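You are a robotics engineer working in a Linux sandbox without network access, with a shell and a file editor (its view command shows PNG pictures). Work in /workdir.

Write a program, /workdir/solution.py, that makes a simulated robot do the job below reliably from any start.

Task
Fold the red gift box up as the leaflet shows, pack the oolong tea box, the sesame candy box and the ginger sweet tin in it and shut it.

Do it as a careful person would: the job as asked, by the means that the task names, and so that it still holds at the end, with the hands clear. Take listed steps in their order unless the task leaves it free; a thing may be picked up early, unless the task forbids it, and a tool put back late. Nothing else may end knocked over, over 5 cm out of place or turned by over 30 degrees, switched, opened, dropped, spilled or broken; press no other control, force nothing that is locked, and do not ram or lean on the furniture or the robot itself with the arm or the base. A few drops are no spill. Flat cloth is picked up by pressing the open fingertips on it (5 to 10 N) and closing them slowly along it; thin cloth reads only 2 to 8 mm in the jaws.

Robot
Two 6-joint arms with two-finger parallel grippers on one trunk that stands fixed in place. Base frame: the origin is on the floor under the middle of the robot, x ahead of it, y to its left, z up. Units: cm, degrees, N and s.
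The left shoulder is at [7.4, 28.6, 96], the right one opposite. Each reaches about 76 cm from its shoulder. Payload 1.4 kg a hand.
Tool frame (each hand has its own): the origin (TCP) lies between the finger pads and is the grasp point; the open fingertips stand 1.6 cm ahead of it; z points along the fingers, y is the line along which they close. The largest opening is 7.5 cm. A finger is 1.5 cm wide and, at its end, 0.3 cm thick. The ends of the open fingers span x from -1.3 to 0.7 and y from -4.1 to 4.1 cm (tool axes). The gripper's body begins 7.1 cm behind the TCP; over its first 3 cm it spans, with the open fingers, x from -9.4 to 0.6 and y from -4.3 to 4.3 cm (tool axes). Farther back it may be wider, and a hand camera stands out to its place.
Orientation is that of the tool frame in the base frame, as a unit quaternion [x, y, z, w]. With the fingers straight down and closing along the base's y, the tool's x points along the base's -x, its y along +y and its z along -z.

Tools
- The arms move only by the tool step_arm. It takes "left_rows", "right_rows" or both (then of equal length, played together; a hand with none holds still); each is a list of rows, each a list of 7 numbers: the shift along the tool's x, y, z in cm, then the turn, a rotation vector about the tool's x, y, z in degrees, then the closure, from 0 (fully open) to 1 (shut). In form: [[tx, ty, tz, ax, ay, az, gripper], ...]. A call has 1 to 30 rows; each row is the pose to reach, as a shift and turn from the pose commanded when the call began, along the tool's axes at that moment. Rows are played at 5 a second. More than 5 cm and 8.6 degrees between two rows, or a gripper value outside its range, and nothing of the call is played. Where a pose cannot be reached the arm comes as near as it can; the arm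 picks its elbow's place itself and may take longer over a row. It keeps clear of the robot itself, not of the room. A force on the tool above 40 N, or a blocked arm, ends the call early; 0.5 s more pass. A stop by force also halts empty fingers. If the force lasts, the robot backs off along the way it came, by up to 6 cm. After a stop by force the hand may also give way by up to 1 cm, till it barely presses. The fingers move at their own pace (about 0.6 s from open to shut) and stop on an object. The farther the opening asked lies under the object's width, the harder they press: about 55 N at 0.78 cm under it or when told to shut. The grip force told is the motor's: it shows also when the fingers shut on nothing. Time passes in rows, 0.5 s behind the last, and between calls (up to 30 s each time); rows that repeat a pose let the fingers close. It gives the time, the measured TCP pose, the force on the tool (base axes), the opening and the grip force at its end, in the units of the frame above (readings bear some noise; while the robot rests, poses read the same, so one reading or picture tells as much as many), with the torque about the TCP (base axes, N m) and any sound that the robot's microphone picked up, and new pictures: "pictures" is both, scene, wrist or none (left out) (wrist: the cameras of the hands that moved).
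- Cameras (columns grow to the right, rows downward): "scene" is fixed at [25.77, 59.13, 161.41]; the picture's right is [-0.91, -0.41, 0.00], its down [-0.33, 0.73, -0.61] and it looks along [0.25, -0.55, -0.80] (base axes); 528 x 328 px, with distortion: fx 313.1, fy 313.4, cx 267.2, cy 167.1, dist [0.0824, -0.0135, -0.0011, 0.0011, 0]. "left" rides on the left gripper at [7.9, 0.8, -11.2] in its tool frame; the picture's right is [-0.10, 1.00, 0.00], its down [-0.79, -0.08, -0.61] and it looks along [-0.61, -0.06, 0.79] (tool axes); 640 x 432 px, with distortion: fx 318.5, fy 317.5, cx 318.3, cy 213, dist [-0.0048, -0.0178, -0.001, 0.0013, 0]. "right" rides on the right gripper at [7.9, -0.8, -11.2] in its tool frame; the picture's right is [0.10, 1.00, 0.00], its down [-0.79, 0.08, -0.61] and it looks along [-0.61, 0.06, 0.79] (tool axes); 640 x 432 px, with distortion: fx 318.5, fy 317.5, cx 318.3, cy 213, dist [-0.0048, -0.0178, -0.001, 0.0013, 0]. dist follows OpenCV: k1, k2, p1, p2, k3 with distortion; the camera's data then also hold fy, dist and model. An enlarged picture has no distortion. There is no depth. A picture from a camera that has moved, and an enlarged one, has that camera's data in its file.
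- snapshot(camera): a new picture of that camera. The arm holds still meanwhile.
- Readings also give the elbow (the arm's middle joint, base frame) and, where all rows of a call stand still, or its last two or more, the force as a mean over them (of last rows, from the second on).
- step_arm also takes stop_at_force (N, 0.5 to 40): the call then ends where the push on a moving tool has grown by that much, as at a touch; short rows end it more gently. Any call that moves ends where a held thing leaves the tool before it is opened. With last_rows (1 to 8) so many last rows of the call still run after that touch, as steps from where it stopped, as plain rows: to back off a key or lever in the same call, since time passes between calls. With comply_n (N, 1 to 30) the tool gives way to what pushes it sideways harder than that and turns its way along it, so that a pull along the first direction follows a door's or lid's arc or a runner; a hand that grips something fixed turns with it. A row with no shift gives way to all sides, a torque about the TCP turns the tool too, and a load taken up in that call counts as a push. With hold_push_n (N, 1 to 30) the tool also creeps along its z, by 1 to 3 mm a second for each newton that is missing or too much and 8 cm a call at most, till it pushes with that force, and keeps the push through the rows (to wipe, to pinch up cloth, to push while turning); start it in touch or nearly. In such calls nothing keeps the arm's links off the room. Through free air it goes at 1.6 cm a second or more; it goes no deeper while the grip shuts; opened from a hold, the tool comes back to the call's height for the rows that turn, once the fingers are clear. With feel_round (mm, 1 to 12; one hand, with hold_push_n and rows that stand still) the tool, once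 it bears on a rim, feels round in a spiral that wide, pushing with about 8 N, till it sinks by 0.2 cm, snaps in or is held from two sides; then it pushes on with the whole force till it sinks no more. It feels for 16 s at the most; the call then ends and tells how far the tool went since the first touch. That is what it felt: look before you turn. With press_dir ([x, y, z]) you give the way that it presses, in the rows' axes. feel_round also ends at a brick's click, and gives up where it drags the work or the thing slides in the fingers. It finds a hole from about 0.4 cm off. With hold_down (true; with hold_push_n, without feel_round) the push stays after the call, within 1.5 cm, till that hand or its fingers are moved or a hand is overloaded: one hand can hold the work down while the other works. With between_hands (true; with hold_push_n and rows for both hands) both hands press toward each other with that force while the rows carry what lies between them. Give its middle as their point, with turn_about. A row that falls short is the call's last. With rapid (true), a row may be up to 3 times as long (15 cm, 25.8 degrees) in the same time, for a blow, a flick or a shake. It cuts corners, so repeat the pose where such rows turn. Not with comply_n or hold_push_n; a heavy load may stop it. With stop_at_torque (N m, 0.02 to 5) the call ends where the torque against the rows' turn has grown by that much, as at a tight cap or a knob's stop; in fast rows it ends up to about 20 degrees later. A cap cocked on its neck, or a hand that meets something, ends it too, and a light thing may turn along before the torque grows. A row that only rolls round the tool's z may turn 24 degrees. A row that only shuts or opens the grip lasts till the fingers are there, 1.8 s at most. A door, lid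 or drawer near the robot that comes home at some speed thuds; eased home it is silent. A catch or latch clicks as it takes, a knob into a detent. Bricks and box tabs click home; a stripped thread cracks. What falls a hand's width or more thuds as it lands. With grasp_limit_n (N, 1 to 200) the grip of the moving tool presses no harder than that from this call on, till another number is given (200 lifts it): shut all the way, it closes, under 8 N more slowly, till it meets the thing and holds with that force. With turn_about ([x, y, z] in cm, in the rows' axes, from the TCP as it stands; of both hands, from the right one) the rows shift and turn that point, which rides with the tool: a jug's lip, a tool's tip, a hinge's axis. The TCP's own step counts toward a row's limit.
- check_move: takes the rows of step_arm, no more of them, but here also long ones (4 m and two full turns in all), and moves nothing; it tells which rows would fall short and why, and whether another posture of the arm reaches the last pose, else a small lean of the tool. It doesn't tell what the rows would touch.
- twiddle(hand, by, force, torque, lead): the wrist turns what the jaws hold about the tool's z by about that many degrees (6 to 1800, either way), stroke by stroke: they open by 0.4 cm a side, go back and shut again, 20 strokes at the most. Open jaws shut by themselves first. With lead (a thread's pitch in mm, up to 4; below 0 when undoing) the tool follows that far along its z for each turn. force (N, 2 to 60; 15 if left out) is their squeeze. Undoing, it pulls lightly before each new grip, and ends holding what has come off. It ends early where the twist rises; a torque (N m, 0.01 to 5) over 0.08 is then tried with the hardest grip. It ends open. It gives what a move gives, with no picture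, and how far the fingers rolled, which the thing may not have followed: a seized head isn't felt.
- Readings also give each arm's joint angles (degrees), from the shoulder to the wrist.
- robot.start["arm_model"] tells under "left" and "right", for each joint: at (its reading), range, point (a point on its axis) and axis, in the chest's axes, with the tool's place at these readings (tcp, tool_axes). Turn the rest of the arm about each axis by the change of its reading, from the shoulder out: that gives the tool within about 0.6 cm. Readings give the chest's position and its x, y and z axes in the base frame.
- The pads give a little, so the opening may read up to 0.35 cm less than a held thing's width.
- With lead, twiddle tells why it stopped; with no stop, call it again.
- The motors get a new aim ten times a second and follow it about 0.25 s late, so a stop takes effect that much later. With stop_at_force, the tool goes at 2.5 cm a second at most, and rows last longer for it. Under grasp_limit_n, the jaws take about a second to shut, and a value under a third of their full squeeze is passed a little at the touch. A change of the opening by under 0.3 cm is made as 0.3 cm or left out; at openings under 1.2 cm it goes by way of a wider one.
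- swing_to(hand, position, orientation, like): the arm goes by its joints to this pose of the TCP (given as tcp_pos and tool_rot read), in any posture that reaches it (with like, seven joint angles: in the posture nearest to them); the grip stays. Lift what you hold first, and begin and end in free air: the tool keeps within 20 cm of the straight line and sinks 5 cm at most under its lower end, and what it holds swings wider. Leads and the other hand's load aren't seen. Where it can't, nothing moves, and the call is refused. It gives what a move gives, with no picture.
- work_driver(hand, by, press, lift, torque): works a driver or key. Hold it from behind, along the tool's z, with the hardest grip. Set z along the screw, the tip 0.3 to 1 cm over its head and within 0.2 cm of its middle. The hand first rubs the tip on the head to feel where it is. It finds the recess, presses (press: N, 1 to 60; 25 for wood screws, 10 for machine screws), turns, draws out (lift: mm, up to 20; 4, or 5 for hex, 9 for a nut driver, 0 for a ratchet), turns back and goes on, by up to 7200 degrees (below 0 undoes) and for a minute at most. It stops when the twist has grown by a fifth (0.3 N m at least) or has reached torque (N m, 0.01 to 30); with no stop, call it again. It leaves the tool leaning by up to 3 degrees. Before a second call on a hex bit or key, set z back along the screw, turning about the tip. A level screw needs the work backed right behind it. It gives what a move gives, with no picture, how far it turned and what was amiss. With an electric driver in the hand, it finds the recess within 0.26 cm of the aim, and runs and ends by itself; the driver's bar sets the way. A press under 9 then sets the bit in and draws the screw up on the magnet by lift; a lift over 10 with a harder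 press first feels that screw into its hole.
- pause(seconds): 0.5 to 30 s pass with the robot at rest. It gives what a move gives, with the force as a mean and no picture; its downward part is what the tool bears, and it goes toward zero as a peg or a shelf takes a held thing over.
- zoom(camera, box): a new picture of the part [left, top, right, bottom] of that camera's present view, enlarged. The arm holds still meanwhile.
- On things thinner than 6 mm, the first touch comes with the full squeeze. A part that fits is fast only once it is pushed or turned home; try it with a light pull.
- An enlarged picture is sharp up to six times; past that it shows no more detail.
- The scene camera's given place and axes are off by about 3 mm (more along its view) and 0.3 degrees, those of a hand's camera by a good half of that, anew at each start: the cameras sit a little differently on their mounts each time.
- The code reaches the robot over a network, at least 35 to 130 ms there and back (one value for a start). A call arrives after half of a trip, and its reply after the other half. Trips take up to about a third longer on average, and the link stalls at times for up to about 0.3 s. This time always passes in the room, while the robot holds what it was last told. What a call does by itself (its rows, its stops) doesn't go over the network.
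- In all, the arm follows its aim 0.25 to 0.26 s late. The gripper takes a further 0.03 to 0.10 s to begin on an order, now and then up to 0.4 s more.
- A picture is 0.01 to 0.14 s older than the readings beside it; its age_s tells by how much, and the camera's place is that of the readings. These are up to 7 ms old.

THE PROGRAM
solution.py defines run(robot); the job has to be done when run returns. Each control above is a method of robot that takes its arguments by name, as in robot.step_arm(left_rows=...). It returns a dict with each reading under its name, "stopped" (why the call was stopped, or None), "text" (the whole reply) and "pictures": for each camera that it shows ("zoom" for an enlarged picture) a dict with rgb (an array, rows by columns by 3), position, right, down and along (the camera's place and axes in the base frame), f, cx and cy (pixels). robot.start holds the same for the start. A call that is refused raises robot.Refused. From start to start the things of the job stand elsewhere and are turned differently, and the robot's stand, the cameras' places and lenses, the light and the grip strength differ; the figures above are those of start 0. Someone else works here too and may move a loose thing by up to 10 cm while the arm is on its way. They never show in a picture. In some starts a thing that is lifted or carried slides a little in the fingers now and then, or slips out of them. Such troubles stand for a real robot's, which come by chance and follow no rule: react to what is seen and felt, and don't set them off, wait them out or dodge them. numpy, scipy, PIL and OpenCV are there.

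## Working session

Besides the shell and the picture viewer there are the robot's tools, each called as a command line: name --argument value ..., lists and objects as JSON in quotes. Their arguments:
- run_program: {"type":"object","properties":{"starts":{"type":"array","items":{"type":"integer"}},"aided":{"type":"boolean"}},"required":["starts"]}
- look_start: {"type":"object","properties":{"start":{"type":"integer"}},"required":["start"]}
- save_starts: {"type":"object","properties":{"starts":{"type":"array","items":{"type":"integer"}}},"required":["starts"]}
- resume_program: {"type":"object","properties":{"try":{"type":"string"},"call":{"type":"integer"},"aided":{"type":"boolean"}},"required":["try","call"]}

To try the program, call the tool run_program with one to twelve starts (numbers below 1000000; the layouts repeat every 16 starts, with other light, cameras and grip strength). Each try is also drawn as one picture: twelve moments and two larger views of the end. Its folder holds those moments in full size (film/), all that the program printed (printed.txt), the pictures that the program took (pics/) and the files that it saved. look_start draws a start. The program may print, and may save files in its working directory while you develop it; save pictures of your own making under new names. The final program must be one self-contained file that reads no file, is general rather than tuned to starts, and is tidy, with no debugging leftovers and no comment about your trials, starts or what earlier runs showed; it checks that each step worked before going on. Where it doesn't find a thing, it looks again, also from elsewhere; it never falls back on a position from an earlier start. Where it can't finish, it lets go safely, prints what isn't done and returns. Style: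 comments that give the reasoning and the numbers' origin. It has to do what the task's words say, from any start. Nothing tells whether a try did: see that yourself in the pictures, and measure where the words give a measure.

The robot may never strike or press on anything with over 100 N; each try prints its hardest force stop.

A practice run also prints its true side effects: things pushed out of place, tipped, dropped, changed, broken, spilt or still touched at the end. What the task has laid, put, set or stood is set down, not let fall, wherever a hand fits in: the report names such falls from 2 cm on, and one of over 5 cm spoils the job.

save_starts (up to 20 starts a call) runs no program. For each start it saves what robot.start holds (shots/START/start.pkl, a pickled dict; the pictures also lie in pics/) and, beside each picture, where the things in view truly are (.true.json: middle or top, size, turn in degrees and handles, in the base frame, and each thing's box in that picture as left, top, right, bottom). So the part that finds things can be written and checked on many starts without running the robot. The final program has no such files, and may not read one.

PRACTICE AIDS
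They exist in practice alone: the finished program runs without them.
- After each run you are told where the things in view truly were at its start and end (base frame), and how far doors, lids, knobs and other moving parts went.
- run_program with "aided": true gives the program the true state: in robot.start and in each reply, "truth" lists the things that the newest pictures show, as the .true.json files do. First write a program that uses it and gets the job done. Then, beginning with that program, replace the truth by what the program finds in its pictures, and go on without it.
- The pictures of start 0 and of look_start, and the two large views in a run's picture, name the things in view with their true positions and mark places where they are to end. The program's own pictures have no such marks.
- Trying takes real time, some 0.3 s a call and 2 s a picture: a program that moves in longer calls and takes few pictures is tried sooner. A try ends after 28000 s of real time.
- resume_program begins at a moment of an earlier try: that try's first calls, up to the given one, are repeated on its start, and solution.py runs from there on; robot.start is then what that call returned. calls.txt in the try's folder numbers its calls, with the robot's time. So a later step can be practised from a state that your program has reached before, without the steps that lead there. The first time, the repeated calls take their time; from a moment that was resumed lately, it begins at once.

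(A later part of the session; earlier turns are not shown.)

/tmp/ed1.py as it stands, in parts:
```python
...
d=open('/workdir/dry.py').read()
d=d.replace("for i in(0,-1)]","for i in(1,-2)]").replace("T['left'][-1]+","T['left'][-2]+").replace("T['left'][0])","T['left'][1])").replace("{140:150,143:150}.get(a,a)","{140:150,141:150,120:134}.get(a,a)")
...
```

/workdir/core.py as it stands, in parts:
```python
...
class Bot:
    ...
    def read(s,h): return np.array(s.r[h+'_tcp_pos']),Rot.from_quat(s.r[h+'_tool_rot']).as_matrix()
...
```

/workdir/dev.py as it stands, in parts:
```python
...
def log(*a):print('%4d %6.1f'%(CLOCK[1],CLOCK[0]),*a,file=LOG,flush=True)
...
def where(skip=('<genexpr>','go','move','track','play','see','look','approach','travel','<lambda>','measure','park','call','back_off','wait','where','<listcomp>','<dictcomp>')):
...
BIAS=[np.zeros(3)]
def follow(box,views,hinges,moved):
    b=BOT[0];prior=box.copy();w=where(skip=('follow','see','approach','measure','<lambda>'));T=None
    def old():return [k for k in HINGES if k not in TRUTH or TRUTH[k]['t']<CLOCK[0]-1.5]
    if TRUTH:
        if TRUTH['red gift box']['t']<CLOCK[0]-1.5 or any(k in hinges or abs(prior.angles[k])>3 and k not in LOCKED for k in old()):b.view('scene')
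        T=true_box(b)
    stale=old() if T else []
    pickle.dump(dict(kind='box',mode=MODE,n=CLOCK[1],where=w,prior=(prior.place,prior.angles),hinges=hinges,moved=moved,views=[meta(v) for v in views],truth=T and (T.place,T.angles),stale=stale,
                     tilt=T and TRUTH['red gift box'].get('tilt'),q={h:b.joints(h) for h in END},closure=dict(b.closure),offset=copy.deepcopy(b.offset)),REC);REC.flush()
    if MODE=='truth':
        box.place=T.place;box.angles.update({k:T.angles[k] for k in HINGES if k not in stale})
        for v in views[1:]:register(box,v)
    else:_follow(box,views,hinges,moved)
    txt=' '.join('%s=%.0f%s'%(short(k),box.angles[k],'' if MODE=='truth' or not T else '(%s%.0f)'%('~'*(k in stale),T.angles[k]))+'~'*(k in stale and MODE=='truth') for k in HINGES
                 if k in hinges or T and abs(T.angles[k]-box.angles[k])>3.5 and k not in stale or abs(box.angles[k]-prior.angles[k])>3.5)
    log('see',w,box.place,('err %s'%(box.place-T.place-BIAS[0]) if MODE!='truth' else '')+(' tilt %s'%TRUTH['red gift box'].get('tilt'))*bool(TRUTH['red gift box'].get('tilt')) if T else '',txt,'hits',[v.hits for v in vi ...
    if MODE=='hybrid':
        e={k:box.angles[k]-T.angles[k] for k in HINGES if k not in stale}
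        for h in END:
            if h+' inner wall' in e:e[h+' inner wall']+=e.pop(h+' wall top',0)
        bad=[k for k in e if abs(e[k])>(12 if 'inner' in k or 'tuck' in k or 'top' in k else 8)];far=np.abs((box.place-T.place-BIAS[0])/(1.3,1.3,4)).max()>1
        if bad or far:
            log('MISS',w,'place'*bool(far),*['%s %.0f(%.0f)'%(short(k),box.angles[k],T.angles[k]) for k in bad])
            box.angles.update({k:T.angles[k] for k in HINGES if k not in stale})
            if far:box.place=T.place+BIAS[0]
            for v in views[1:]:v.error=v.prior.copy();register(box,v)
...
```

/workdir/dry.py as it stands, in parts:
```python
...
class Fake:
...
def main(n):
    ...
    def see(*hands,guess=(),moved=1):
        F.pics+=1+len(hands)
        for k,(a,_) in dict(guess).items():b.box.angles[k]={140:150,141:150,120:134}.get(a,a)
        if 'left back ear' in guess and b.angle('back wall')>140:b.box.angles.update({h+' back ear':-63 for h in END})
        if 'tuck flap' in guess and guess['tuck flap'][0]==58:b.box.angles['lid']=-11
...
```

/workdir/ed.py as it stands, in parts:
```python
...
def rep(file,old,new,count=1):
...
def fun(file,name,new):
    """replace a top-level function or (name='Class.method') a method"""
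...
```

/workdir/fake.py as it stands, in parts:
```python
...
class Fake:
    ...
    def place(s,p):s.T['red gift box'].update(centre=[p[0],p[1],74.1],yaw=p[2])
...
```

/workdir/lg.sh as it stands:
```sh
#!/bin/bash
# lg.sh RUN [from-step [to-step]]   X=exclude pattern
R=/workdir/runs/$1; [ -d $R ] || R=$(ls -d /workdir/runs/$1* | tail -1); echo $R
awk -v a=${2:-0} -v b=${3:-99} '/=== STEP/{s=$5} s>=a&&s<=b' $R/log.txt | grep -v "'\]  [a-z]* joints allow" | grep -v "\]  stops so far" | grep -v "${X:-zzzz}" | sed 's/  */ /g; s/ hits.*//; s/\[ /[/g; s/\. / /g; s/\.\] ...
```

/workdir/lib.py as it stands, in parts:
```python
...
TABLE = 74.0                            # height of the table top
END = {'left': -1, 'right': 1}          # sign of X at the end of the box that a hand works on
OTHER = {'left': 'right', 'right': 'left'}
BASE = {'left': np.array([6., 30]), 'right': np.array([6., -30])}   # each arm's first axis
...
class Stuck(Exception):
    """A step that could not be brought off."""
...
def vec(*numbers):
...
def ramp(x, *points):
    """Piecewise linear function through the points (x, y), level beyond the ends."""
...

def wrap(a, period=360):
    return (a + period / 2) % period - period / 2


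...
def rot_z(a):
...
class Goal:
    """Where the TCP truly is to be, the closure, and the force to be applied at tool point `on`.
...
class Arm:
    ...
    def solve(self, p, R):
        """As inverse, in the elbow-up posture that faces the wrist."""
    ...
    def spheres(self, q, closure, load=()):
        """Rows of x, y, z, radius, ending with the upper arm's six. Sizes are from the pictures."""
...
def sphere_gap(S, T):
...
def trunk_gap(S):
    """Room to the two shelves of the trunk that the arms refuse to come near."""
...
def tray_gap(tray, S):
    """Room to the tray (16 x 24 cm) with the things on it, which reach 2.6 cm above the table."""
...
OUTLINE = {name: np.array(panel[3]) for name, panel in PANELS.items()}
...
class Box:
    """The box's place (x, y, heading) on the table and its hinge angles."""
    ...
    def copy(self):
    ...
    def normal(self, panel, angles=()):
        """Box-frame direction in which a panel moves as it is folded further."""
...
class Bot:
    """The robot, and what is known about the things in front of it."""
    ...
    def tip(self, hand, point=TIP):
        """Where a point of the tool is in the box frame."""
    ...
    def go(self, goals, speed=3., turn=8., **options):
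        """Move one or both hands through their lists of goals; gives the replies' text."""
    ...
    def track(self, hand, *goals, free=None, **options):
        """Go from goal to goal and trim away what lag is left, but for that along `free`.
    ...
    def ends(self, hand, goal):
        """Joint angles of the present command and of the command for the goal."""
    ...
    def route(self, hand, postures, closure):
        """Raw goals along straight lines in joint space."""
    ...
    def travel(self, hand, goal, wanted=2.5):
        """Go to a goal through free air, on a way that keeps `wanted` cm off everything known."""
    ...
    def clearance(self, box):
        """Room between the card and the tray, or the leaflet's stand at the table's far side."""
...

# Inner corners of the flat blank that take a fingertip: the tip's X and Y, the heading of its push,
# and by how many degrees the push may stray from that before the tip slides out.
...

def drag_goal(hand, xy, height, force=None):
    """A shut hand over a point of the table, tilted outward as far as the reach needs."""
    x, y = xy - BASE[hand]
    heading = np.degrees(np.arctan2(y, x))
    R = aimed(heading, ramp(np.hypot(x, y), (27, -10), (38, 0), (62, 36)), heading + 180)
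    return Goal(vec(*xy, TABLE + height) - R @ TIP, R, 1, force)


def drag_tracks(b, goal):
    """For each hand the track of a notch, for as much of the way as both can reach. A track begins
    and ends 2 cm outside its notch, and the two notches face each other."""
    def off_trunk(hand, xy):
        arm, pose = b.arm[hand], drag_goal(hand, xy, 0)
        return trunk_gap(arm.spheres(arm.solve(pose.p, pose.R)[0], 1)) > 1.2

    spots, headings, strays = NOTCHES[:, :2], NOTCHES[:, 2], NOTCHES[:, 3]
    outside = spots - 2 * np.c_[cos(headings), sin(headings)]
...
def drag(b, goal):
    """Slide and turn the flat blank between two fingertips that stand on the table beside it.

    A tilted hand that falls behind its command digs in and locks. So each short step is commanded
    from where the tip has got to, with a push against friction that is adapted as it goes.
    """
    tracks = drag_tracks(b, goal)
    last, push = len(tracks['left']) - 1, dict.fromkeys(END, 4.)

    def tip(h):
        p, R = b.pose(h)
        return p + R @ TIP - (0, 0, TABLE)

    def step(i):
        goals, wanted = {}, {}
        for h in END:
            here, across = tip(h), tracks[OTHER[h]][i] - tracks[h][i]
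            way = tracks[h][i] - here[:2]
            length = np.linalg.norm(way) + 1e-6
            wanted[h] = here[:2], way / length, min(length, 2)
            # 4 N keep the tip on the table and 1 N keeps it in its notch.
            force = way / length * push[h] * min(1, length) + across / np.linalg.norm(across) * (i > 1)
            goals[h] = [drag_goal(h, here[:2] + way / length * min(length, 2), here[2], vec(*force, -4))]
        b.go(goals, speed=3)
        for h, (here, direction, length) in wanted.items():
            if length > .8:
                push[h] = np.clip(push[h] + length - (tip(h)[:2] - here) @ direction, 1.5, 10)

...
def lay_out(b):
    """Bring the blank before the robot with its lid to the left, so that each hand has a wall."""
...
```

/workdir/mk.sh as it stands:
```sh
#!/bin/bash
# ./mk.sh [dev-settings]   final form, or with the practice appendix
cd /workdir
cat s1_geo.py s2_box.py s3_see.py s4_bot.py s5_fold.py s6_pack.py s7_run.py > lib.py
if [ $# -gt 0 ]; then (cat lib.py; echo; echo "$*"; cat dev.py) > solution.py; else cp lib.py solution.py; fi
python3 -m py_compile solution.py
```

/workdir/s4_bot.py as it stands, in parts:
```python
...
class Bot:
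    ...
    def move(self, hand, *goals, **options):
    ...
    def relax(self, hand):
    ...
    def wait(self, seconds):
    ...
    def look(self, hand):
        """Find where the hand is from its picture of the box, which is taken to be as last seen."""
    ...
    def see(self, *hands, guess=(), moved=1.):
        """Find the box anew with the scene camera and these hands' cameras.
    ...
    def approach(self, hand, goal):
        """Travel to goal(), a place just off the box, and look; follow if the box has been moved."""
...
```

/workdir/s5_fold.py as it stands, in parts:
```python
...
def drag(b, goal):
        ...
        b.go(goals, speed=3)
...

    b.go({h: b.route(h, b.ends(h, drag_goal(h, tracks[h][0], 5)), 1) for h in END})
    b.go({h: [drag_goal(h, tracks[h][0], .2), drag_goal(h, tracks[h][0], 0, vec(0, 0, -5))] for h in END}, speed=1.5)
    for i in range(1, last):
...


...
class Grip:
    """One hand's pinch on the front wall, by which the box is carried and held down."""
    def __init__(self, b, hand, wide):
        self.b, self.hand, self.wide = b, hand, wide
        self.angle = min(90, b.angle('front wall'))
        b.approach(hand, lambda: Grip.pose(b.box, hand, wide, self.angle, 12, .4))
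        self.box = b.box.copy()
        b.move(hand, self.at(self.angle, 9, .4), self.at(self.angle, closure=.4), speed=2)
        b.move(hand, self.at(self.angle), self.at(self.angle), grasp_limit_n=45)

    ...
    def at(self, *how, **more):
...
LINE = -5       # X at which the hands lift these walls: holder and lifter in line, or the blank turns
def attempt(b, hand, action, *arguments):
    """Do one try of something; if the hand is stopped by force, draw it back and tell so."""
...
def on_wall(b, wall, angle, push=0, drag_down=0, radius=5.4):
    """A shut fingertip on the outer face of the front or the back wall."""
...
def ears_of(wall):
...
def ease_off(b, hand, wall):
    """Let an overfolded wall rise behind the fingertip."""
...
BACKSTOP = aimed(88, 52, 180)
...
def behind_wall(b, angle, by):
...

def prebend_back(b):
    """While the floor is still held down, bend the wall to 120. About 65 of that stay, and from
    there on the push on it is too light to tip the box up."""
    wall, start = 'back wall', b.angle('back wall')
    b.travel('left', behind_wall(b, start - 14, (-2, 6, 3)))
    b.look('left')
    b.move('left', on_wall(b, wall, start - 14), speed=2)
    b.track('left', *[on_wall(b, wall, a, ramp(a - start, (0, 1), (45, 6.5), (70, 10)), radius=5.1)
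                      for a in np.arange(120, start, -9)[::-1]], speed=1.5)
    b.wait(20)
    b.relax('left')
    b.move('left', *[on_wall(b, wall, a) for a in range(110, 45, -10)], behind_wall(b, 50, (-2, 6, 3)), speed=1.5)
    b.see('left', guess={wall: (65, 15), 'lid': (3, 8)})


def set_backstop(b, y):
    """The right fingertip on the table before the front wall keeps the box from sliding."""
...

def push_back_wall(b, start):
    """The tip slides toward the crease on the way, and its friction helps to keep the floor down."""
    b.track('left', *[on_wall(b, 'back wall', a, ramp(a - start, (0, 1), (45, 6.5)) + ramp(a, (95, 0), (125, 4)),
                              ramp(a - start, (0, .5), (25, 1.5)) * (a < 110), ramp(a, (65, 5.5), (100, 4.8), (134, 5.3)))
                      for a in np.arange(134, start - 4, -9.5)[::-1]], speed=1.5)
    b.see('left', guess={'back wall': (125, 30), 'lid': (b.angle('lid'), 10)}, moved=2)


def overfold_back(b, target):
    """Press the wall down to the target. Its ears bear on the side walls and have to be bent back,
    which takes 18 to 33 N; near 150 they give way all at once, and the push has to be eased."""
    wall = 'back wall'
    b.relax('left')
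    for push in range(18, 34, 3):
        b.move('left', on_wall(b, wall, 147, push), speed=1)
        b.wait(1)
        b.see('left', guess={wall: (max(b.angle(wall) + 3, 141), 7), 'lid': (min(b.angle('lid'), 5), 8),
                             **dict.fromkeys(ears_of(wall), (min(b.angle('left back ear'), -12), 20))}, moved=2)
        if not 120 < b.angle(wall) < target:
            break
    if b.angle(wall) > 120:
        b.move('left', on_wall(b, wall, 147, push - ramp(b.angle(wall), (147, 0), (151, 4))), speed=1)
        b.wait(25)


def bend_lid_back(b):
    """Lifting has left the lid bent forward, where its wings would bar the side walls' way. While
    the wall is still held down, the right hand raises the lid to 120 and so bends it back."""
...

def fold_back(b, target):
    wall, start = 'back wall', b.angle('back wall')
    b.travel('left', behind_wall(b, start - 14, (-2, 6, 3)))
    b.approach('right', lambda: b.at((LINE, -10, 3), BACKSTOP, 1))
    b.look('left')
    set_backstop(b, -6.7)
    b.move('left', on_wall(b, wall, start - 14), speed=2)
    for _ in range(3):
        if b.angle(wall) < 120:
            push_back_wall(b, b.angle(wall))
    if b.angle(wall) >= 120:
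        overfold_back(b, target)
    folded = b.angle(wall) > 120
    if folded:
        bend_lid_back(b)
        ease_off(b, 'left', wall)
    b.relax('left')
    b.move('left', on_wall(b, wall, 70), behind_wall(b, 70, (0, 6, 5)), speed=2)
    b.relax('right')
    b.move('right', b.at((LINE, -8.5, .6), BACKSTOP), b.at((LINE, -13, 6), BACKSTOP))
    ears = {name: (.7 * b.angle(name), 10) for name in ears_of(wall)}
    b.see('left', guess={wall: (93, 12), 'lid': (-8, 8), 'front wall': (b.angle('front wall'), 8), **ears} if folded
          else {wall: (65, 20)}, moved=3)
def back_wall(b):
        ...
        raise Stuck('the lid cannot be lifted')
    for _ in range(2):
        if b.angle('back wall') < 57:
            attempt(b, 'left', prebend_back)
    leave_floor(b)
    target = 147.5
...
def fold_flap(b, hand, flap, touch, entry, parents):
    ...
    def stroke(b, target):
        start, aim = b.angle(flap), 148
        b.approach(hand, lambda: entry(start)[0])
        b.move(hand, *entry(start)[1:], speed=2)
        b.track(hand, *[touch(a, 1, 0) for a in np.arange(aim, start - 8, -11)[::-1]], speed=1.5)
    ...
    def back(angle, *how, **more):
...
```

```bash
cd /workdir && cat > /tmp/e4.py <<'EOF'
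from ed import *
s=open('s5_fold.py').read()
a=s.index("# Inner corners of the flat blank that take a fingertip");c=s.index("def drag_goal")
s=s[:a]+'''# Inner corners of the flat blank that take a fingertip: the tip's place in the corner, and where it
# would leave the two edges that meet there, the anticlockwise one first.
NOTCHES = np.array([[(16.7, -7.2), (24.5, -6.5), (16.6, -11.4)], [(16.7, 7.2), (16.6, 11.4), (24.5, 6.5)],
                    [(12, 13.7), (15.6, 18.6), (16.3, 12)], [(9.5, 25.75), (9.4, 29.6), (15.3, 23.5)]])
NOTCHES = np.vstack([NOTCHES, NOTCHES[:, (0, 2, 1)] * (-1, 1), [[(0, -12.75), (1.3, -13.8), (-1.3, -13.8)]]])


'''+s[c:]
open('s5_fold.py','w').write(s)
fun('s5_fold.py','drag_tracks','''def notch_holds(start, way):
    """For a tip in each notch (rows) with the other tip in each notch (columns): by how much the
    two would have to part for it to slide out as they move the blank that way."""
    spots = NOTCHES[:, 0]
    spans = np.linalg.norm(NOTCHES[:, :, None] - spots, axis=3)
    depths = spans[:, 1:] - spans[:, :1]
    # The blank's friction acts about 15 cm from its middle, which lies at Y = 6.
    turn, shift = np.radians(way[2]), way[:2] @ rot_z(start[2] + way[2] / 2)[:2, :2] - (6 * np.radians(way[2]), 0)
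    moments = 15 ** 2 * turn + ((0, 6) - spots) @ (shift[1], -shift[0])
    return np.minimum(np.where(moments > 0, depths[:, 0], depths[:, 1]), 2 + 3 * depths.min(1))


def drag_tracks(b, goal):
    """For each hand the track of a notch, for as much of the way as both can reach and hold on.
    A track begins and ends 1.7 cm outside its notch."""
    def off_trunk(hand, xy):
        arm, pose = b.arm[hand], drag_goal(hand, xy, 0)
        return trunk_gap(arm.spheres(arm.solve(pose.p, pose.R)[0], 1)) > 1.2

    spots, start, options = NOTCHES[:, 0], b.box.place, []
    outside = spots + 1.7 * unit(unit(NOTCHES[:, 1:] - spots[:, None]).sum(1))
    for share in (1, .8, .6, .45, .3, .2, .1):
        way = (goal - start) * share
        places = np.linspace(start, start + way, int(max(abs(way[2]) / 5, np.hypot(*way[:2]) / 2)) + 2)
        tracks = np.array([xy @ rot_z(p[2])[:2, :2].T + p[:2]
                           for p, xy in [(start, outside), *[(p, spots) for p in places], (places[-1], outside)]])
        free = [tray_gap(b.tray, np.c_[track, np.tile((TABLE, 0), (len(track), 1))]) > 2
                and track[:, 0].min() > max(26, b.edge + 1.5) for track in tracks.swapaxes(0, 1)]
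        strain = {}
        for hand in END:
            radii = np.linalg.norm(tracks - BASE[hand], axis=2)
            near, far = radii.min(0), radii.max(0)
            strain[hand] = np.where(free & (near > 27) & (far < 61), np.maximum(far - 52, 0) + np.maximum(31 - near, 0), np.inf)
        apart = (tracks[:, :, None, 1] - tracks[:, None, :, 1]).min(0)
        holds = notch_holds(start, way)
        holds = np.minimum(holds, holds.T)
        cost = ((strain['left'][:, None] + strain['right'] + np.maximum(20 - apart, 0)) / 3
                + 4 * np.maximum(2.5 - holds, 0) ** 2 - 5 * np.log(share))
        options += [(cost[i, j], {'left': tracks[:, i], 'right': tracks[:, j]})
                    for i, j in np.argwhere(np.isfinite(cost) & (holds > .4) & (apart > 15))]
    for _, chosen in sorted(options, key=lambda option: option[0]):
        if all(off_trunk(h, xy) for h in END for xy in chosen[h][[0, -1, chosen[h][:, 0].argmin()]]):
            return chosen
    raise Stuck('the blank lies out of reach')
''')
rep('s5_fold.py',"last, push = len(tracks['left']) - 1, dict.fromkeys(END, 4.)","last, push = len(tracks['left']) - 1, dict.fromkeys(END, 1.5)")
rep('s5_fold.py',"""            here, across = tip(h), tracks[OTHER[h]][i] - tracks[h][i]
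""","""            here = tip(h)
""")
rep('s5_fold.py',"""            # 4 N keep the tip on the table and 1 N keeps it in its notch.
            force = way / length * push[h] * min(1, length) + across / np.linalg.norm(across) * (i > 1)
            goals[h] = [drag_goal(h, here[:2] + way / length * min(length, 2), here[2], vec(*force, -4))]
""","""            force = vec(*way / length * push[h] * min(1, length), -4)       # 4 N keep the tip on the table
            goals[h] = [drag_goal(h, here[:2] + way / length * min(length, 2), here[2], force)]
""")
rep('s5_fold.py',"""            if length > .8:
                push[h] = np.clip(push[h] + length - (tip(h)[:2] - here) @ direction, 1.5, 10)""","""            if length > .6:
                push[h] = np.clip(push[h] + length - (tip(h)[:2] - here) @ direction, .5, 10)""")
rep('s1_geo.py',"def wrap(","def unit(v):\n    return v / np.linalg.norm(v, axis=-1, keepdims=True)\n\n\ndef wrap(")
EOF
python3 /tmp/e4.py && ./mk.sh && cat > qs.py <<'EOF'
"""quasi-static pushing test of the drag planner: qs.py STARTS"""
import sys,lib
from lib import *
sys.argv,A=sys.argv[:1],sys.argv[1:]
import dry
from scipy.optimize import nnls
from scipy import ndimage
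g=.05;im=np.zeros((1400,1400),np.uint8)
for o in OUTLINE.values():cv2.fillPoly(im,[np.int32((o+35)/g*16)],1,shift=4)
im=cv2.morphologyEx(im,cv2.MORPH_CLOSE,np.ones((9,9),np.uint8));cv2.circle(im,(700,int((35-13.2)/g)),20,0,-1)
D=(ndimage.distance_transform_edt(1-im)-ndimage.distance_transform_edt(im))*g
def sd(x):return ndimage.map_coordinates(D,((x+35)/g).reshape(-1,2).T[::-1],order=1,mode='nearest')
def push(place,tracks,rng,sig):
    e={h:rng.normal(size=2)*sig for h in END};T={h:tracks[h]+e[h]+rng.normal(size=tracks[h].shape)*sig*.7 for h in END};on=dict.fromkeys(END,False);place=place.copy()
    for i in range(len(T['left'])-2):
        for t in np.linspace(0,1,25):
            for it in range(3):
                R=rot_z(place[2])[:2,:2];J=[];pen=[];hs=[]
                for h in END:
                    if on[h]:continue
                    x=R.T@(T[h][i]+t*(T[h][i+1]-T[h][i])-place[:2]);d=sd(np.array([x,x+(.06,0),x-(.06,0),x+(0,.06),x-(0,.06)]))
                    if d[0]<.42:
                        n=-vec(d[1]-d[2],d[3]-d[4]);n/=np.linalg.norm(n)+1e-9;r=x-(0,6);J.append([*n,(r[0]*n[1]-r[1]*n[0])/15]);pen.append(.42-d[0]);hs.append(h)
                if not J:break
                J=np.array(J);pen=np.array(pen);M=J@J.T+.05*np.eye(len(J));L=np.linalg.cholesky(M);lam=nnls(L.T,np.linalg.solve(L,pen))[0];u=J.T@lam
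                u*=min(1,.3/(np.linalg.norm(u)+1e-9));w=u[2]/15;place+=(*R@(u[:2]+(6*w,0)),np.degrees(w))
            if J is not None and len(J) and pen.max()>.7:on[hs[int(pen.argmax())]]=True
    return place
sig=float(A[0])
for n in map(int,A[1:] or range(16)):
    out=[]
    for seed in range(3):
        F=dry.Fake(n);b=F.b=Bot(F);t=F.T['red gift box'];tr=F.T.get('gift tray') or F.T['sesame candy box'];rng=np.random.default_rng(seed);hist=[]
        def survey(b):b.box=Box([*t['centre'][:2],t['yaw']]);b.tray=vec(*tr['centre'][:2],tr['yaw']);b.edge=[21.5,16.5,21.5,20.5,22.5,22.5,21.5,22.5,16.5,21.5,17.5,27.5,31.5,21.5,17.5,21.5][n]
        def drag(b,goal):
            T=drag_tracks(b,goal);R=b.box.R[:2,:2];ij=[int(np.linalg.norm(NOTCHES[:,0]-R.T@(T[h][1]-b.box.place[:2]),axis=1).argmin()) for h in END]
            b.box.place=push(b.box.place,T,rng,sig);hist.append('%d%d>%.0f,%.0f,%.0f'%(*ij,*b.box.place)+'!'*int(b.clearance(b.box)<0))
        lib.survey=survey;lib.drag=drag;lib.find_blank=lambda b:True;b.park=lambda *a:0
        try:lay_out(b);out.append(len(hist))
        except Stuck as e:out.append(str(e)[10:22]+str(len(hist)));first=hist
        if seed==0:first=hist
    print(n,'%.0f,%.0f,%.0f'%(*t['centre'][:2],t['yaw']),out,' '.join(first[:8]))
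EOF
time python3 qs.py .35
```

```text
0 48,7,-5 [1, 1, 2] 34>45,12,-0
1 33,18,-101 [5, 6, 6] 51>34,21,-101 62>34,20,-82 70>35,20,-34 70>40,19,-18 38>44,18,1
2 37,13,-45 [4, 4, 5] 70>41,13,-20 70>42,14,-17 70>43,14,-14 38>44,13,1
3 50,13,10 [1, 2, 2] 34>45,16,3
4 36,15,-87 [4, 4, 3] 60>42,14,-35 70>43,13,-21 70>44,13,-14 38>45,13,1
5 41,12,-77 [4, 4, 4] 60>44,12,-31 70>45,12,-19 38>44,13,5 18>45,14,-1
6 37,29,-52 [4, 3, 4] 60>39,23,-30 70>41,20,-20 38>44,13,6 24>45,13,-1
7 43,9,-133 [9, 8, 8] 43>42,15,-130 42>42,17,-132 41>42,18,-97 60>43,18,-39 60>44,17,-29 60>44,16,-23 60>43,16,-21 38>45,15,-7
8 33,22,-66 [4, 5, 6] 60>37,21,-39 70>40,20,-24 70>40,19,-21 38>44,17,4
9 43,26,-74 [6, 5, 13] 60>44,21,-37 60>44,19,-31 60>43,19,-28 60>43,18,-25 38>43,13,8 24>44,13,11
10 39,21,-57 [3, 3, 3] 70>43,17,-24 70>44,16,-20 38>44,13,4
11 44,5,-53 [3, 3, 3] 60>45,10,-22 60>46,11,-18 38>44,13,3
12 44,18,-86 [4, 4, 3] 60>45,15,-35 60>46,14,-24 60>46,14,-23 38>44,13,1
13 49,13,-32 [4, 5, 3] 58>49,15,-20 58>49,15,-17 58>49,15,-15 38>48,16,-2
14 35,18,-98 [6, 4, 5] 62>36,18,-80 60>40,16,-33 70>42,15,-19 70>42,15,-18 70>42,15,-17 38>45,13,-1
15 49,11,4 [1, 1, 2] 34>45,17,1
real	0m34.701s
user	0m34.714s
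sys	0m0.104s
```

```bash
cd /workdir && cat > /tmp/e5.py <<'EOF'
from ed import *
rep('s5_fold.py','''    def off_trunk(hand, xy):
        arm, pose = b.arm[hand], drag_goal(hand, xy, 0)
        return trunk_gap(arm.spheres(arm.solve(pose.p, pose.R)[0], 1)) > 1.2
''','''    def roomy(tracks, i):
        S = [b.arm[h].spheres(b.arm[h].solve(pose.p, pose.R)[0], 1) for h in END for pose in [drag_goal(h, tracks[h][i], 0)]]
        return min(map(trunk_gap, S)) > 1.2 and sphere_gap(*S) > 4
''')
rep('s5_fold.py',"""        cost = ((strain['left'][:, None] + strain['right'] + np.maximum(20 - apart, 0)) / 3
                + 4 * np.maximum(2.5 - holds, 0) ** 2 - 5 * np.log(share))
""","""        cost = ((strain['left'][:, None] + strain['right'] + np.maximum(20 - apart, 0)) / 3
                + 3 * np.maximum(2.5 - holds, 0) ** 2 - 9 * np.log(share))
""")
rep('s5_fold.py',"(holds > .4) & (apart > 15))]","(holds > .4) & (apart > 3))]")
rep('s5_fold.py',"if all(off_trunk(h, xy) for h in END for xy in chosen[h][[0, -1, chosen[h][:, 0].argmin()]]):","if all(roomy(chosen, i) for i in (0, -1, *[chosen[h][:, 0].argmin() for h in END])):")
rep('s5_fold.py',"""    b.go({h: b.route(h, b.ends(h, drag_goal(h, tracks[h][0], 5)), 1) for h in END})
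""","""    for h in sorted(END, key=lambda h: -np.linalg.norm(tracks[h][0] - tip(OTHER[h])[:2])):
        b.travel(h, drag_goal(h, tracks[h][0], 5))
""")
EOF
python3 /tmp/e5.py && ./mk.sh && time python3 qs.py .35
```

```text
0 48,7,-5 [1, 1, 2] 34>45,12,-0
1 33,18,-101 [4, 6, 5] 51>34,21,-101 62>34,20,-82 70>35,20,-19 78>45,17,2
2 37,13,-45 [3, 3, 3] 70>41,13,-20 38>42,15,-4 78>45,14,-1
3 50,13,10 [1, 2, 2] 34>45,16,3
4 36,15,-87 [3, 3, 3] 60>42,14,-35 70>43,13,-21 38>44,13,2
5 41,12,-77 [4, 3, 3] 60>44,12,-31 70>45,12,-19 38>44,13,5 18>45,14,-1
6 37,29,-52 [3, 2, 3] 60>39,23,-30 38>44,13,6 34>45,13,0
7 43,9,-133 [5, 8, 6] 43>42,15,-130 42>42,17,-132 41>42,18,-97 60>43,18,-39 68>48,13,-2
8 33,22,-66 [3, 2, 3] 70>40,19,-28 38>43,18,-8 38>44,18,-0
9 43,26,-74 [3, 5, 10] 60>44,21,-37 28>39,22,-27 38>44,13,15
10 39,21,-57 [3, 3, 3] 70>43,17,-24 38>44,13,5 18>44,13,3
11 44,5,-53 [3, 2, 2] 60>45,10,-22 38>44,13,6 18>44,13,3
12 44,18,-86 [3, 4, 3] 60>45,15,-35 60>46,14,-24 38>44,14,2
13 49,13,-32 [3, 4, 2] 58>49,15,-20 68>50,16,-18 68>47,17,-0
14 35,18,-98 [5, 4, 5] 62>36,18,-80 60>40,16,-33 70>42,15,-19 38>43,14,-6 78>45,13,-1
15 49,11,4 [1, 1, 2] 34>45,17,1
real	0m36.436s
user	0m36.511s
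sys	0m0.100s
```

```bash
cd /workdir && for s in 16 19 20 22 25 31; do echo "== $s"; grep -h " see \|STEP\|  !\|REFUSED" runs/078_start$s/log.txt | sed 's/ hits.*//; s/\[[^]]*\] err//; s/  */ /g; s/ see / /' | cut -c1-170; done
```

```text
== 16
 0 0.0 === STEP 0 lay_out real 0
 21 26.7 === STEP 1 front_wall real 28
 25 33.8 lift_front:1349 [0. 0. 0.2] 
 57 83.2 lift_front:1381 [-0.1 0.1 0.4] front=25(26)
 80 139.5 fold_front:1421 [0. 0.1 0.3] front=85(85) Lfrontear=-9(-7) Rfrontear=-7(-7)
 80 139.5 === STEP 2 back_wall real 174
 83 141.9 hold_floor:1443 [0. 0.1 0.3] 
 86 147.8 hold_floor:1446 [0. 0. 0.4] front=74(73)
 98 167.8 lift_lid:1480 [0. 0.2 0.4] back=1(-0) lid=7(7) tuckflap=1(1)
 121 217.0 turn_page:1521 [0. 0.2 0.3] back=47(45) lid=9(12) tuckflap=4(4)
 138 258.1 prebend_back:1542 [-0.2 0.2 0.1] back=57(56) lid=8(9)
 144 272.4 fold_back:1591 [-0.2 0.1 0.7] 
 160 286.1 push_back_wall:1556 [0.1 0.1 0.9] back=118(119) lid=14(10)
 165 289.7 push_back_wall:1556 [0. 0.1 0.5] back=136(133) lid=8(10)
 169 293.7 overfold_back:1567 [0. 0.2 0.9] front=71(78) back=147(144) lid=6(10) Lbackear=-12(-16) Rbackear=-12(-16)
 173 297.4 overfold_back:1567 [-0. 0.2 0.9] front=71(78) back=148(148) lid=7(6) Lbackear=-12(-27) Rbackear=-10(-27)
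== 19
 0 0.0 === STEP 0 lay_out real 0
 35 45.4 === STEP 1 front_wall real 53
 39 53.0 lift_front:1349 [ 0. -0. -0.] 
 95 147.5 lift_front:1381 [ 0. 0.1 -0.3] front=38(34)
 117 203.2 fold_front:1421 [ 0. 0. -0.4] front=85(83) Lfrontear=1(-1) Rfrontear=-4(-1)
 117 203.2 === STEP 2 back_wall real 260
 120 206.1 hold_floor:1443 [-0. 0. -0.4] 
 123 212.5 hold_floor:1446 [-0. 0.1 -0.3] front=79(70)
== 20
 0 0.0 === STEP 0 lay_out real 0
 67 71.2 === STEP 1 front_wall real 97
 71 78.2 lift_front:1349 [ 0. 0. -0.] 
 102 124.5 lift_front:1381 [0. 0. 0.4] front=26(26)
 125 180.4 fold_front:1421 [0. 0. 0.5] front=86(86) Lfrontear=-10(-10) Rfrontear=-9(-10)
 125 180.4 === STEP 2 back_wall real 232
 128 182.7 hold_floor:1443 [0. 0. 0.5] 
 131 188.4 hold_floor:1446 [-0. 0.1 0.6] front=73(73)
 143 207.7 lift_lid:1480 [-0. 0.1 0.6] back=-0(-0) lid=9(9) tuckflap=1(1)
 166 255.4 turn_page:1521 [0. 0. 0.5] front=69(69) back=44(44) lid=12(11) tuckflap=6(4)
 183 297.5 prebend_back:1542 [0. 0.1 0.5] back=54(54) lid=9(10)
 198 330.5 prebend_back:1542 [0. 0.2 0.5] back=55(54) lid=8(9)
 204 344.5 fold_back:1591 [-0. 0.1 0.4] 
 220 357.4 push_back_wall:1556 [0. 0.1 0.5] back=115(114) lid=8(9)
 225 360.7 push_back_wall:1556 [-0. 0.2 -0.3] back=119(119) lid=11(9)
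 229 362.8 push_back_wall:1556 [0. 0.2 0.4] tilt 1 back=115(117) lid=17(9)
== 22
 0 0.0 === STEP 0 lay_out real 0
 113 122.2 === STEP 1 front_wall real 150
 117 129.4 lift_front:1349 [-0. 0. -0.] 
 160 198.8 lift_front:1381 [-0.1 0. 0.3] front=34(33)
 182 253.8 fold_front:1421 [-0.1 0. 0.4] front=83(84) Lfrontear=-2(-1) Rfrontear=-2(-1)
 182 253.8 === STEP 2 back_wall real 304
 185 256.2 hold_floor:1443 [-0.1 0. 0.4] 
 188 262.2 hold_floor:1446 [0. 0. 0.4] front=71(72)
 200 282.3 lift_lid:1480 [0. 0.1 0.4] back=1(-0) lid=6(7) tuckflap=1(1)
 223 332.2 turn_page:1521 [-0.1 0.1 0.5] back=48(48) lid=12(12) tuckflap=4(4)
 239 370.5 prebend_back:1542 [-0.1 0. 0.6] back=61(62) lid=-0(-1)
 245 385.0 fold_back:1591 [-0. 0. 0.3] 
 261 399.4 push_back_wall:1556 [-0.1 0.1 0.2] back=126(124) lid=-4(-1)
 265 403.4 overfold_back:1567 [-0.1 0.1 0.2] back=144(144) lid=-2(-1) Lbackear=-26(-14) Rbackear=-30(-14)
== 25
 0 0.0 === STEP 0 lay_out real 0
 99 99.7 === STEP 1 front_wall real 126
 103 107.2 lift_front:1349 [0. 0. 0.] 
 135 153.9 lift_front:1381 [0.1 0.1 0.1] front=28(28)
 158 208.9 fold_front:1421 [ 0. -0. 0.1] front=86(86) Lfrontear=-11(-11) Rfrontear=-10(-11)
 158 208.9 === STEP 2 back_wall real 263
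 161 211.4 hold_floor:1443 [ 0. -0. 0.2] 
 164 217.1 hold_floor:1446 [0.1 0. 0.3] front=72(72)
 176 236.4 lift_lid:1480 [0. 0.1 0.1] back=-0(-0) lid=8(8) tuckflap=0(1)
 199 284.6 turn_page:1521 [-0. 0. 0.6] back=47(46) lid=10(12) tuckflap=4(4)
 215 323.9 prebend_back:1542 [-0. -0. 0.4] back=57(56) lid=9(10)
 230 357.0 prebend_back:1542 [-0. 0. 0.3] back=58(57) lid=7(10)
 236 371.1 fold_back:1591 [-0. 0.1 0.7] 
 252 383.9 push_back_wall:1556 [0.1 0.1 0. ] back=119(120) lid=13(10)
 256 386.4 push_back_wall:1556 [ 0.3 -0.4 0.4] tilt 3 back=134(129) lid=7(10)
 260 390.3 overfold_back:1567 [-0. 0.2 0.5] back=147(144) lid=7(10) Lbackear=-21(-17) Rbackear=-12(-17)
 264 393.9 overfold_back:1567 [-0. 0.2 0.5] back=148(146) lid=5(7) Lbackear=-20(-24) Rbackear=-21(-24)
 281 448.1 fold_back:1609 [-0.1 0.1 0.1] front=67(92) back=82(82) lid=-9(-9) Lbackear=-11(-12) Lfrontear=-12(-27) Rbackear=-10(~-12) Rfrontear=-11(-27)
== 31
 0 0.0 === STEP 0 lay_out real 0
 23 28.9 === STEP 1 front_wall real 31
 27 35.9 lift_front:1349 [0.1 0. 0.1] 
 89 132.5 lift_front:1381 [ 0.1 -0. -0.6] front=27(25)
 112 188.1 fold_front:1421 [ 0. 0. -0.6] front=81(85) Lfrontear=-8(-6) Rfrontear=-5(-6)
 112 188.1 === STEP 2 back_wall real 242
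 115 190.5 hold_floor:1443 [ 0.1 0. -0.6] front=81(85)
 118 196.2 hold_floor:1446 [ 0.1 0. -0.6] front=69(74)
 130 216.0 lift_lid:1480 [ 0.1 -0. -0.5] front=70(74) back=-0(-0) lid=8(7) tuckflap=1(1)
 153 264.4 turn_page:1521 [ 0.1 -0.2 -0.1] back=46(48) lid=13(11) tuckflap=4(4)
 169 302.1 prebend_back:1542 [ 0.1 -0.2 -0. ] back=57(59) lid=5(3)
 175 316.4 fold_back:1591 [ 0.1 -0.2 -0. ] 
 191 329.8 push_back_wall:1556 [ 0.1 -0. -0.3] back=119(118) lid=5(4)
 196 333.2 push_back_wall:1556 [ 0.1 -0. -0.3] back=128(127) lid=4(4)
 200 337.1 overfold_back:1567 [ 0.1 -0.1 -0.1] back=142(145) lid=5(4) Lbackear=-23(-17) Rbackear=-24(-17)
 204 340.6 overfold_back:1567 [ 0.1 -0. -0.1] back=144(148) lid=7(4) Lbackear=-25(-29) Rbackear=-31(-29)
 208 343.8 overfold_back:1567 [ 0.1 -0. -0.1] back=144(151) lid=7(1) Lbackear=-29(-37) Rbackear=-30(-37)
 212 347.0 overfold_back:1567 [ 0.1 -0. -0.1] back=146(155) lid=5(-6) Lbackear=-51(-52) Rbackear=-34(-52)
```

```bash
cd /workdir && sed -i 's/^log/log/' lg.sh && awk '$1>=170 && $1<=229' runs/078_start20/log.txt | grep " go " | sed 's/  */ /g; s/ w 0.0*//; s/ go / /' | cut -c1-130 | awk 'NR<=12 || NR>=28'; echo; awk '$1>=256 && $1<=281' runs/078_start25/log.txt | grep " go " | sed 's/  */ /g; s/ w 0.0*//; s/ go / /' | cut -c1-130; ls runs/078_start25/film
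```

```text
 170 266.4 prebend_back:1536 l tip [-4.6 11.7 2.7] goal [-5. 11.3 2.4] F [-0.3 0. 1. ]
 171 267.4 prebend_back:1537 l tip [-5. 10.1 3.9] goal [-5. 10.1 3.6] F [ 1.3 2.9 -1.6]
 172 268.2 prebend_back:1537 l tip [-5. 9.4 4.5] goal [-5. 9.6 4.2] F [ 1.8 2.1 -1.8]
 173 268.9 prebend_back:1537 l tip [-5. 8.6 5. ] goal [-5. 8.9 4.6] F [ 1.1 2.6 -1.7]
 174 269.8 prebend_back:1537 l tip [-4.9 7.9 5.2] goal [-5. 8.2 5. ] F [-0.8 1.4 -0.2]
 175 270.6 prebend_back:1537 l tip [-5. 7.1 5.2] goal [-5. 7.4 5.2] F [-0. 2.4 -1.3]
 176 271.3 prebend_back:1537 l tip [-5. 6.3 5.3] goal [-5. 6.6 5.3] F [1.6 3.8 0.8]
 177 272.3 prebend_back:1537 l tip [-5.1 5.6 4.9] goal [-5. 5.8 5.2] F [ 0.2 3.5 -0.1]
 178 273.0 prebend_back:1537 l tip [-5.1 4.8 4.9] goal [-5. 5. 5.1] F [3.4 4.7 0.3]
 179 273.8 prebend_back:1537 l tip [-5.2 4.8 4.3] goal [-5. 4.2 4.8] F [ 1.6 3.1 -0.6]
 181 297.5 prebend_back:1541 l tip [-7. 16.2 7. ] goal [-7. 16.2 7. ] F [-0.2 -0.4 -0.8]
 184 299.0 prebend_back:1534 l tip [-7. 16.8 6.4] goal [-8.1 17. 6.4] F [-1.2 -2. -0.4]
 208 349.0 set_backstop:1548 r tip [-5.1 -7.1 -0.3] goal [-5. -6.7 0. ] F [ 0.2 -6.5 16.4]
 209 350.4 fold_back:1594 l tip [-4.7 11.1 3.4] goal [-5. 10.8 3.3] F [-0.1 0.3 0.8]
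 210 351.3 push_back_wall:1553 l tip [-5.2 9.6 4.6] goal [-5. 9.7 4.6] F [-1. 0.7 1.1]
 211 352.1 push_back_wall:1553 l tip [-5. 8.6 5.2] goal [-5. 8.9 5. ] F [ 1.2 2.3 -2. ]
 212 352.8 push_back_wall:1553 l tip [-5.1 7.8 5.3] goal [-5. 8. 5.2] F [ 2.5 3.2 -1.8]
 213 353.6 push_back_wall:1553 l tip [-5.1 7. 5.3] goal [-5. 7.2 5.2] F [ 1.3 1.9 -2.1]
 214 354.4 push_back_wall:1553 l tip [-5.1 6.1 5.1] goal [-5. 6.3 5.1] F [-0.4 1.6 0.5]
 215 355.1 push_back_wall:1553 l tip [-5.2 5.3 4.8] goal [-5. 5.5 5. ] F [0.4 3. 0.4]
 216 355.9 push_back_wall:1553 l tip [-5.2 4.5 4.8] goal [-5. 4.7 4.9] F [-0.9 3.8 -0.9]
 217 356.6 push_back_wall:1553 l tip [-5.2 3.8 4.5] goal [-5. 3.8 4.7] F [0.2 3.1 0.5]
 218 357.4 push_back_wall:1553 l tip [-5.1 3.5 4.1] goal [-5. 3. 4.3] F [1.4 2.9 2.6]
 221 359.0 push_back_wall:1553 l tip [-4.4 5.3 4.7] goal [-5. 4.7 4.9] F [0.5 1.6 0.1]
 222 359.9 push_back_wall:1553 l tip [-4.8 4.2 4.5] goal [-5. 3.8 4.7] F [ 1.5 3.9 -1.1]
 223 360.7 push_back_wall:1553 l tip [-5.1 3.5 4. ] goal [-5. 3. 4.3] F [0.5 4.2 2.2]
 226 362.1 push_back_wall:1553 l tip [-5. 3.5 4.7] goal [-5. 3.8 4.7] F [ 2.3 2.2 -0.6]
 227 362.8 push_back_wall:1553 l tip [-5. 3.5 4.4] goal [-5. 3. 4.3] F [1.6 4.3 0.3]

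 257 388.8 overfold_back:1565 l tip [-6.1 3.5 3.2] goal [-5. 2.1 3.5] F [-1.6 11.2 18.9]
 261 392.3 overfold_back:1565 l tip [-5.2 3.1 2.5] goal [-5. 2.1 3.5] F [ 3.3 9.6 13.3]
 265 395.5 overfold_back:1572 l tip [-5.2 3. 2.4] goal [-5. 2.1 3.5] F [ 2.6 8.4 11.6]
 267 422.8 bend_lid_back:1581 r tip [-5.5 -9. 0.6] goal [-5. -9. 1.5] F [-1.6 0.4 -0.4]
 268 424.0 bend_lid_back:1581 r tip [ -5. -10. 4.8] goal [ -5. -10. 5.] F [ 1.9 2.3 -2.4]
 269 425.1 bend_lid_back:1581 r tip [-5.2 -8.8 8.2] goal [-5. -8.5 8.5] F [-0.1 -0.8 -1.2]
 270 426.5 bend_lid_back:1581 r tip [-5. -4.7 11.2] goal [-5. -4.5 11. ] F [-1.6 -2.3 -1.6]
 272 436.6 bend_lid_back:1584 r tip [-4.9 -9.2 6.6] goal [ -5. -10. 5.] F [-0.5 -0.3 4.7]
 273 437.7 set_backstop:1547 r tip [-5.1 -6.2 6.2] goal [-5. -8.4 1.5] F [-4.2 -0.9 9.5]
 274 438.9 set_backstop:1547 r tip [-5.2 -5.1 5.6] goal [-5. -7.4 0.6] F [-5.5 3.4 15.5]
 275 441.6 set_backstop:1548 r tip [-5.1 -5.4 2.5] goal [-5. -7.2 0. ] F [-4.8 4.6 25.5]
 276 444.4 ease_off:1401 l tip [-5.1 8.2 5.3] goal [-5. 8.2 5.2] F [-1.2 -0. 1.6]
 277 446.0 fold_back:1605 l tip [-5.2 14.5 9.7] goal [-5. 14.7 10.1] F [-1.1 -0.7 -1.6]
 278 448.1 fold_back:1607 r tip [ -5.1 -12.7 6. ] goal [ -5. -13. 6.] F [ 1.7 1.3 -1.2]
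00_0s.png
01_18s.png
02_36s.png
03_57s.png
04_69s.png
05_87s.png
06_121s.png
07_156s.png
08_228s.png
09_295s.png
10_394s.png
11_448s.png
```

```bash
cd /workdir && cat > /tmp/e6.py <<'EOF'
from ed import *
fun('s4_bot.py','Bot.approach','''    def approach(self, hand, goal, *hinges):
        """Travel to goal(), a place just off the box, and look, above all at these hinges; follow
        if the box has been moved."""
        for _ in range(3):
            self.travel(hand, goal())
            self.see(hand, guess={name: (self.angle(name), 6) for name in hinges})
            if np.linalg.norm(goal().p - self.goal[hand].p) < 2:
                break
''')
rep('s5_fold.py',"""        self.angle = min(90, b.angle('front wall'))
        b.approach(hand, lambda: Grip.pose(b.box, hand, wide, self.angle, 12, .4))
        self.box = b.box.copy()
""","""        b.approach(hand, lambda: Grip.pose(b.box, hand, wide, min(90, b.angle('front wall')), 12, .4), 'front wall')
        self.box, self.angle = b.box.copy(), min(90, b.angle('front wall'))
""")
rep('s5_fold.py',"""        start, aim = b.angle(flap), 148
        b.approach(hand, lambda: entry(start)[0])
""","""        b.approach(hand, lambda: entry(b.angle(flap))[0], flap)
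        start, aim = b.angle(flap), 148
""")
fun('s5_fold.py','prebend_back','''def prebend_back(b):
    """While the floor is still held down, bend the wall till the lid meets that hand. About 60
    degrees stay, and from there on the push on the wall is too light to tip the box up."""
    wall, start = 'back wall', b.angle('back wall')
    b.travel('left', behind_wall(b, start - 14, (-2, 6, 3)))
    b.look('left')
    b.move('left', on_wall(b, wall, start - 14), speed=2)
    b.track('left', *[on_wall(b, wall, a, ramp(a - start, (0, 1), (45, 6.5), (75, 11)), radius=5.1)
                      for a in np.arange(128, start, -9)[::-1]], speed=1.5)
    b.wait(20)
    b.relax('left')
    b.move('left', *[on_wall(b, wall, a) for a in range(110, 45, -10)], behind_wall(b, 50, (-2, 6, 3)), speed=1.5)
    b.see('left', guess={wall: (60, 15), 'lid': (5, 8)})
''')
fun('s5_fold.py','set_backstop','''def set_backstop(b):
    """The right fingertip on the table before the front wall keeps the box from sliding."""
    b.approach('right', lambda: b.at((LINE, -10, 3), BACKSTOP, 1))
    b.track('right', b.at((LINE, -7.9, 1.5), BACKSTOP), b.at((LINE, -6.9, .6), BACKSTOP), speed=1.5)
    b.move('right', b.at((LINE, -6.7, 0), BACKSTOP, force=(0, 3, -14)), speed=1)
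''')
fun('s5_fold.py','push_back_wall','''def push_back_wall(b, start):
    """The tip slides toward the crease on the way, and its friction helps to keep the floor down.
    Under this load the arm gives, and the wall stays 10 to 15 degrees behind the aim."""
    b.track('left', *[on_wall(b, 'back wall', a, ramp(a - start, (0, 1), (45, 6.5)) + ramp(a, (95, 0), (140, 5.4)),
                              ramp(a - start, (0, .5), (25, 1.5)) * (a < 110), ramp(a, (65, 5.5), (100, 4.8), (134, 5.3)))
                      for a in np.arange(143, start - 4, -9.5)[::-1]], speed=1.5)
    b.see('left', guess={'back wall': (128, 30), 'lid': (b.angle('lid'), 7)}, moved=2)
''')
fun('s5_fold.py','overfold_back','''def overfold_back(b, target):
    """Press the wall down to the target. Its ears bear on the side walls and have to be bent back,
    which takes 18 to 33 N; near 150 they give way all at once, and the push has to be eased."""
    wall, lid = 'back wall', b.angle('lid')
    b.relax('left')
    for push in range(18, 34, 3):
        b.move('left', on_wall(b, wall, 147, push), speed=1)
        b.wait(1)
        angle = max(b.angle(wall) + 3, 143)     # from 146 on the lid lies on the right hand
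        b.see('left', guess={wall: (angle, 7), 'lid': (min(lid, 154 - angle), 8),
                             **dict.fromkeys(ears_of(wall), (-1.9 * (angle - 135), 4))}, moved=2)
        if not 115 < b.angle(wall) < target:
            break
    if b.angle(wall) > 115:
        push -= ramp(b.angle(wall), (147, 0), (151, 4))
        b.move('left', on_wall(b, wall, 147, push), speed=1)
        b.wait(25)
    return push
''')
fun('s5_fold.py','bend_lid_back','''def bend_lid_back(b, push):
    """Lifting has left the lid bent forward, where its wings would bar the side walls' way. While
    the wall is still held down, the right hand raises the lid to 120 and so bends it back. With
    no backstop, the wall has to be pressed so steeply that the box stays put by friction."""
    b.move('left', Goal(*b.pose('left'), 1, b.box.R @ (0, -.15 * push, -.85 * push)), speed=1)
    way = [b.at((LINE, y, z), BACKSTOP) for y, z in ((-9.5, 1.5), (-10.5, 5), (-8.5, 8.5), (-4.5, 11))]
    b.relax('right')
    b.track('right', *way, speed=1.5)
    b.wait(8)
    b.relax('right')
    b.move('right', way[-2], b.at((LINE, -16, 7), BACKSTOP), speed=2)
''')
fun('s5_fold.py','fold_back','''def fold_back(b, target):
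    wall, start = 'back wall', b.angle('back wall')
    b.travel('left', behind_wall(b, start - 14, (-2, 6, 3)))
    set_backstop(b)
    b.look('left')
    b.move('left', on_wall(b, wall, start - 14), speed=2)
    for _ in range(3):
        if b.angle(wall) < 115:
            push_back_wall(b, b.angle(wall))
    push = overfold_back(b, target) if b.angle(wall) >= 115 else 0
    if b.angle(wall) >= 115:
        bend_lid_back(b, push)
        ease_off(b, 'left', wall)
        guess = {wall: (90, 12), 'lid': (-8, 8), **{name: (.7 * b.angle(name), 10) for name in ears_of(wall)}}
    else:
        b.relax('right')
        b.move('right', b.at((LINE, -8.5, .6), BACKSTOP), b.at((LINE, -16, 7), BACKSTOP))
        guess = {wall: (65, 20), 'lid': (b.angle('lid'), 8)}
    b.relax('left')
    b.move('left', on_wall(b, wall, 70), behind_wall(b, 70, (0, 6, 5)), speed=2)
    b.see('left', 'right', guess={**guess, 'front wall': (b.angle('front wall'), 8)}, moved=3)
''')
rep('s5_fold.py',"""    for _ in range(2):
        if b.angle('back wall') < 57:
            attempt(b, 'left', prebend_back)
""","""    for enough in (57, 50):
        if b.angle('back wall') < enough:
            attempt(b, 'left', prebend_back)
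""")
s=open('dev.py').read()
s=s.replace("def follow(box,views,hinges,moved):\n    b=BOT[0];","def follow(box,views,hinges,moved):\n    try:d_follow(box,views,hinges,moved)\n    except (Bumped,Stuck):raise\n    except Exception:log('DEVBUG',traceback.format_exc()[-700:])\ndef d_follow(box,views,hinges,moved):\n    b=BOT[0];")
open('dev.py','w').write(s)
EOF
python3 /tmp/e6.py && sed -i "s/{140:150,141:150,120:134}/{140:150,141:150,143:150,145:150,120:134}/" dry.py && ./mk.sh && python3 dry.py 4 9 2>&1 | cut -c1-700; grep -n "guess={wall\|set_backstop" s5_fold.py
```

```text
4 calls 527 pics 149 t 1172 cpu 22 drags 3 [45. 13.  0.] [ 44.  22. -88.] [ 44.5  12.5 -90. ] [  41.   12. -122.] [ 42.5  12.  -91. ] [ 42.5  12.  -91. ] [ 41.  11. -92.] [(97, 25, -10), (277, 40, 0), (120, 40, 0)]
    __init__:1259l trunk-0.2; __init__:1260l trunk-0.2; carry:1293l trunk-0.1; twist_tuck:1980l limit-1.3
9 calls 523 pics 145 t 1174 cpu 24 drags 2 [45. 13. 12.] [ 44.  23. -88.] [ 44.5  12.5 -90. ] [  41.   12. -122.] [ 42.5  12.  -91. ] [ 42.5  12.  -91. ] [ 41.  11. -92.] [(228, 25, 0), (228, 40, 0), (240, 40, 0)]
    turn_page:1516l trunk-0.0; turn_page:1528l trunk-0.3; prebend_back:1549l trunk-0.0; prebend_back:1551l trunk-0.8; prebend_back:1552l trunk-0.4; prebend_back:1556l trunk-0.8; set_backstop:1564r tray-0.9; fold_back:1614l trunk-0.2; push_back_wall:1570l trunk-0.3; carry:1293l trunk-0.1; press:1298r tray-0.1; twist_tuck:1980l limit-1.3
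374:    b.see('right', guess={wall: (83, 12), **dict.fromkeys(ears_of(wall), (-8, 10))}, moved=2)
495:    b.see('left', guess={wall: (60, 15), 'lid': (5, 8)})
498:def set_backstop(b):
523:        b.see('left', guess={wall: (angle, 7), 'lid': (min(lid, 154 - angle), 8),
550:    set_backstop(b)
```

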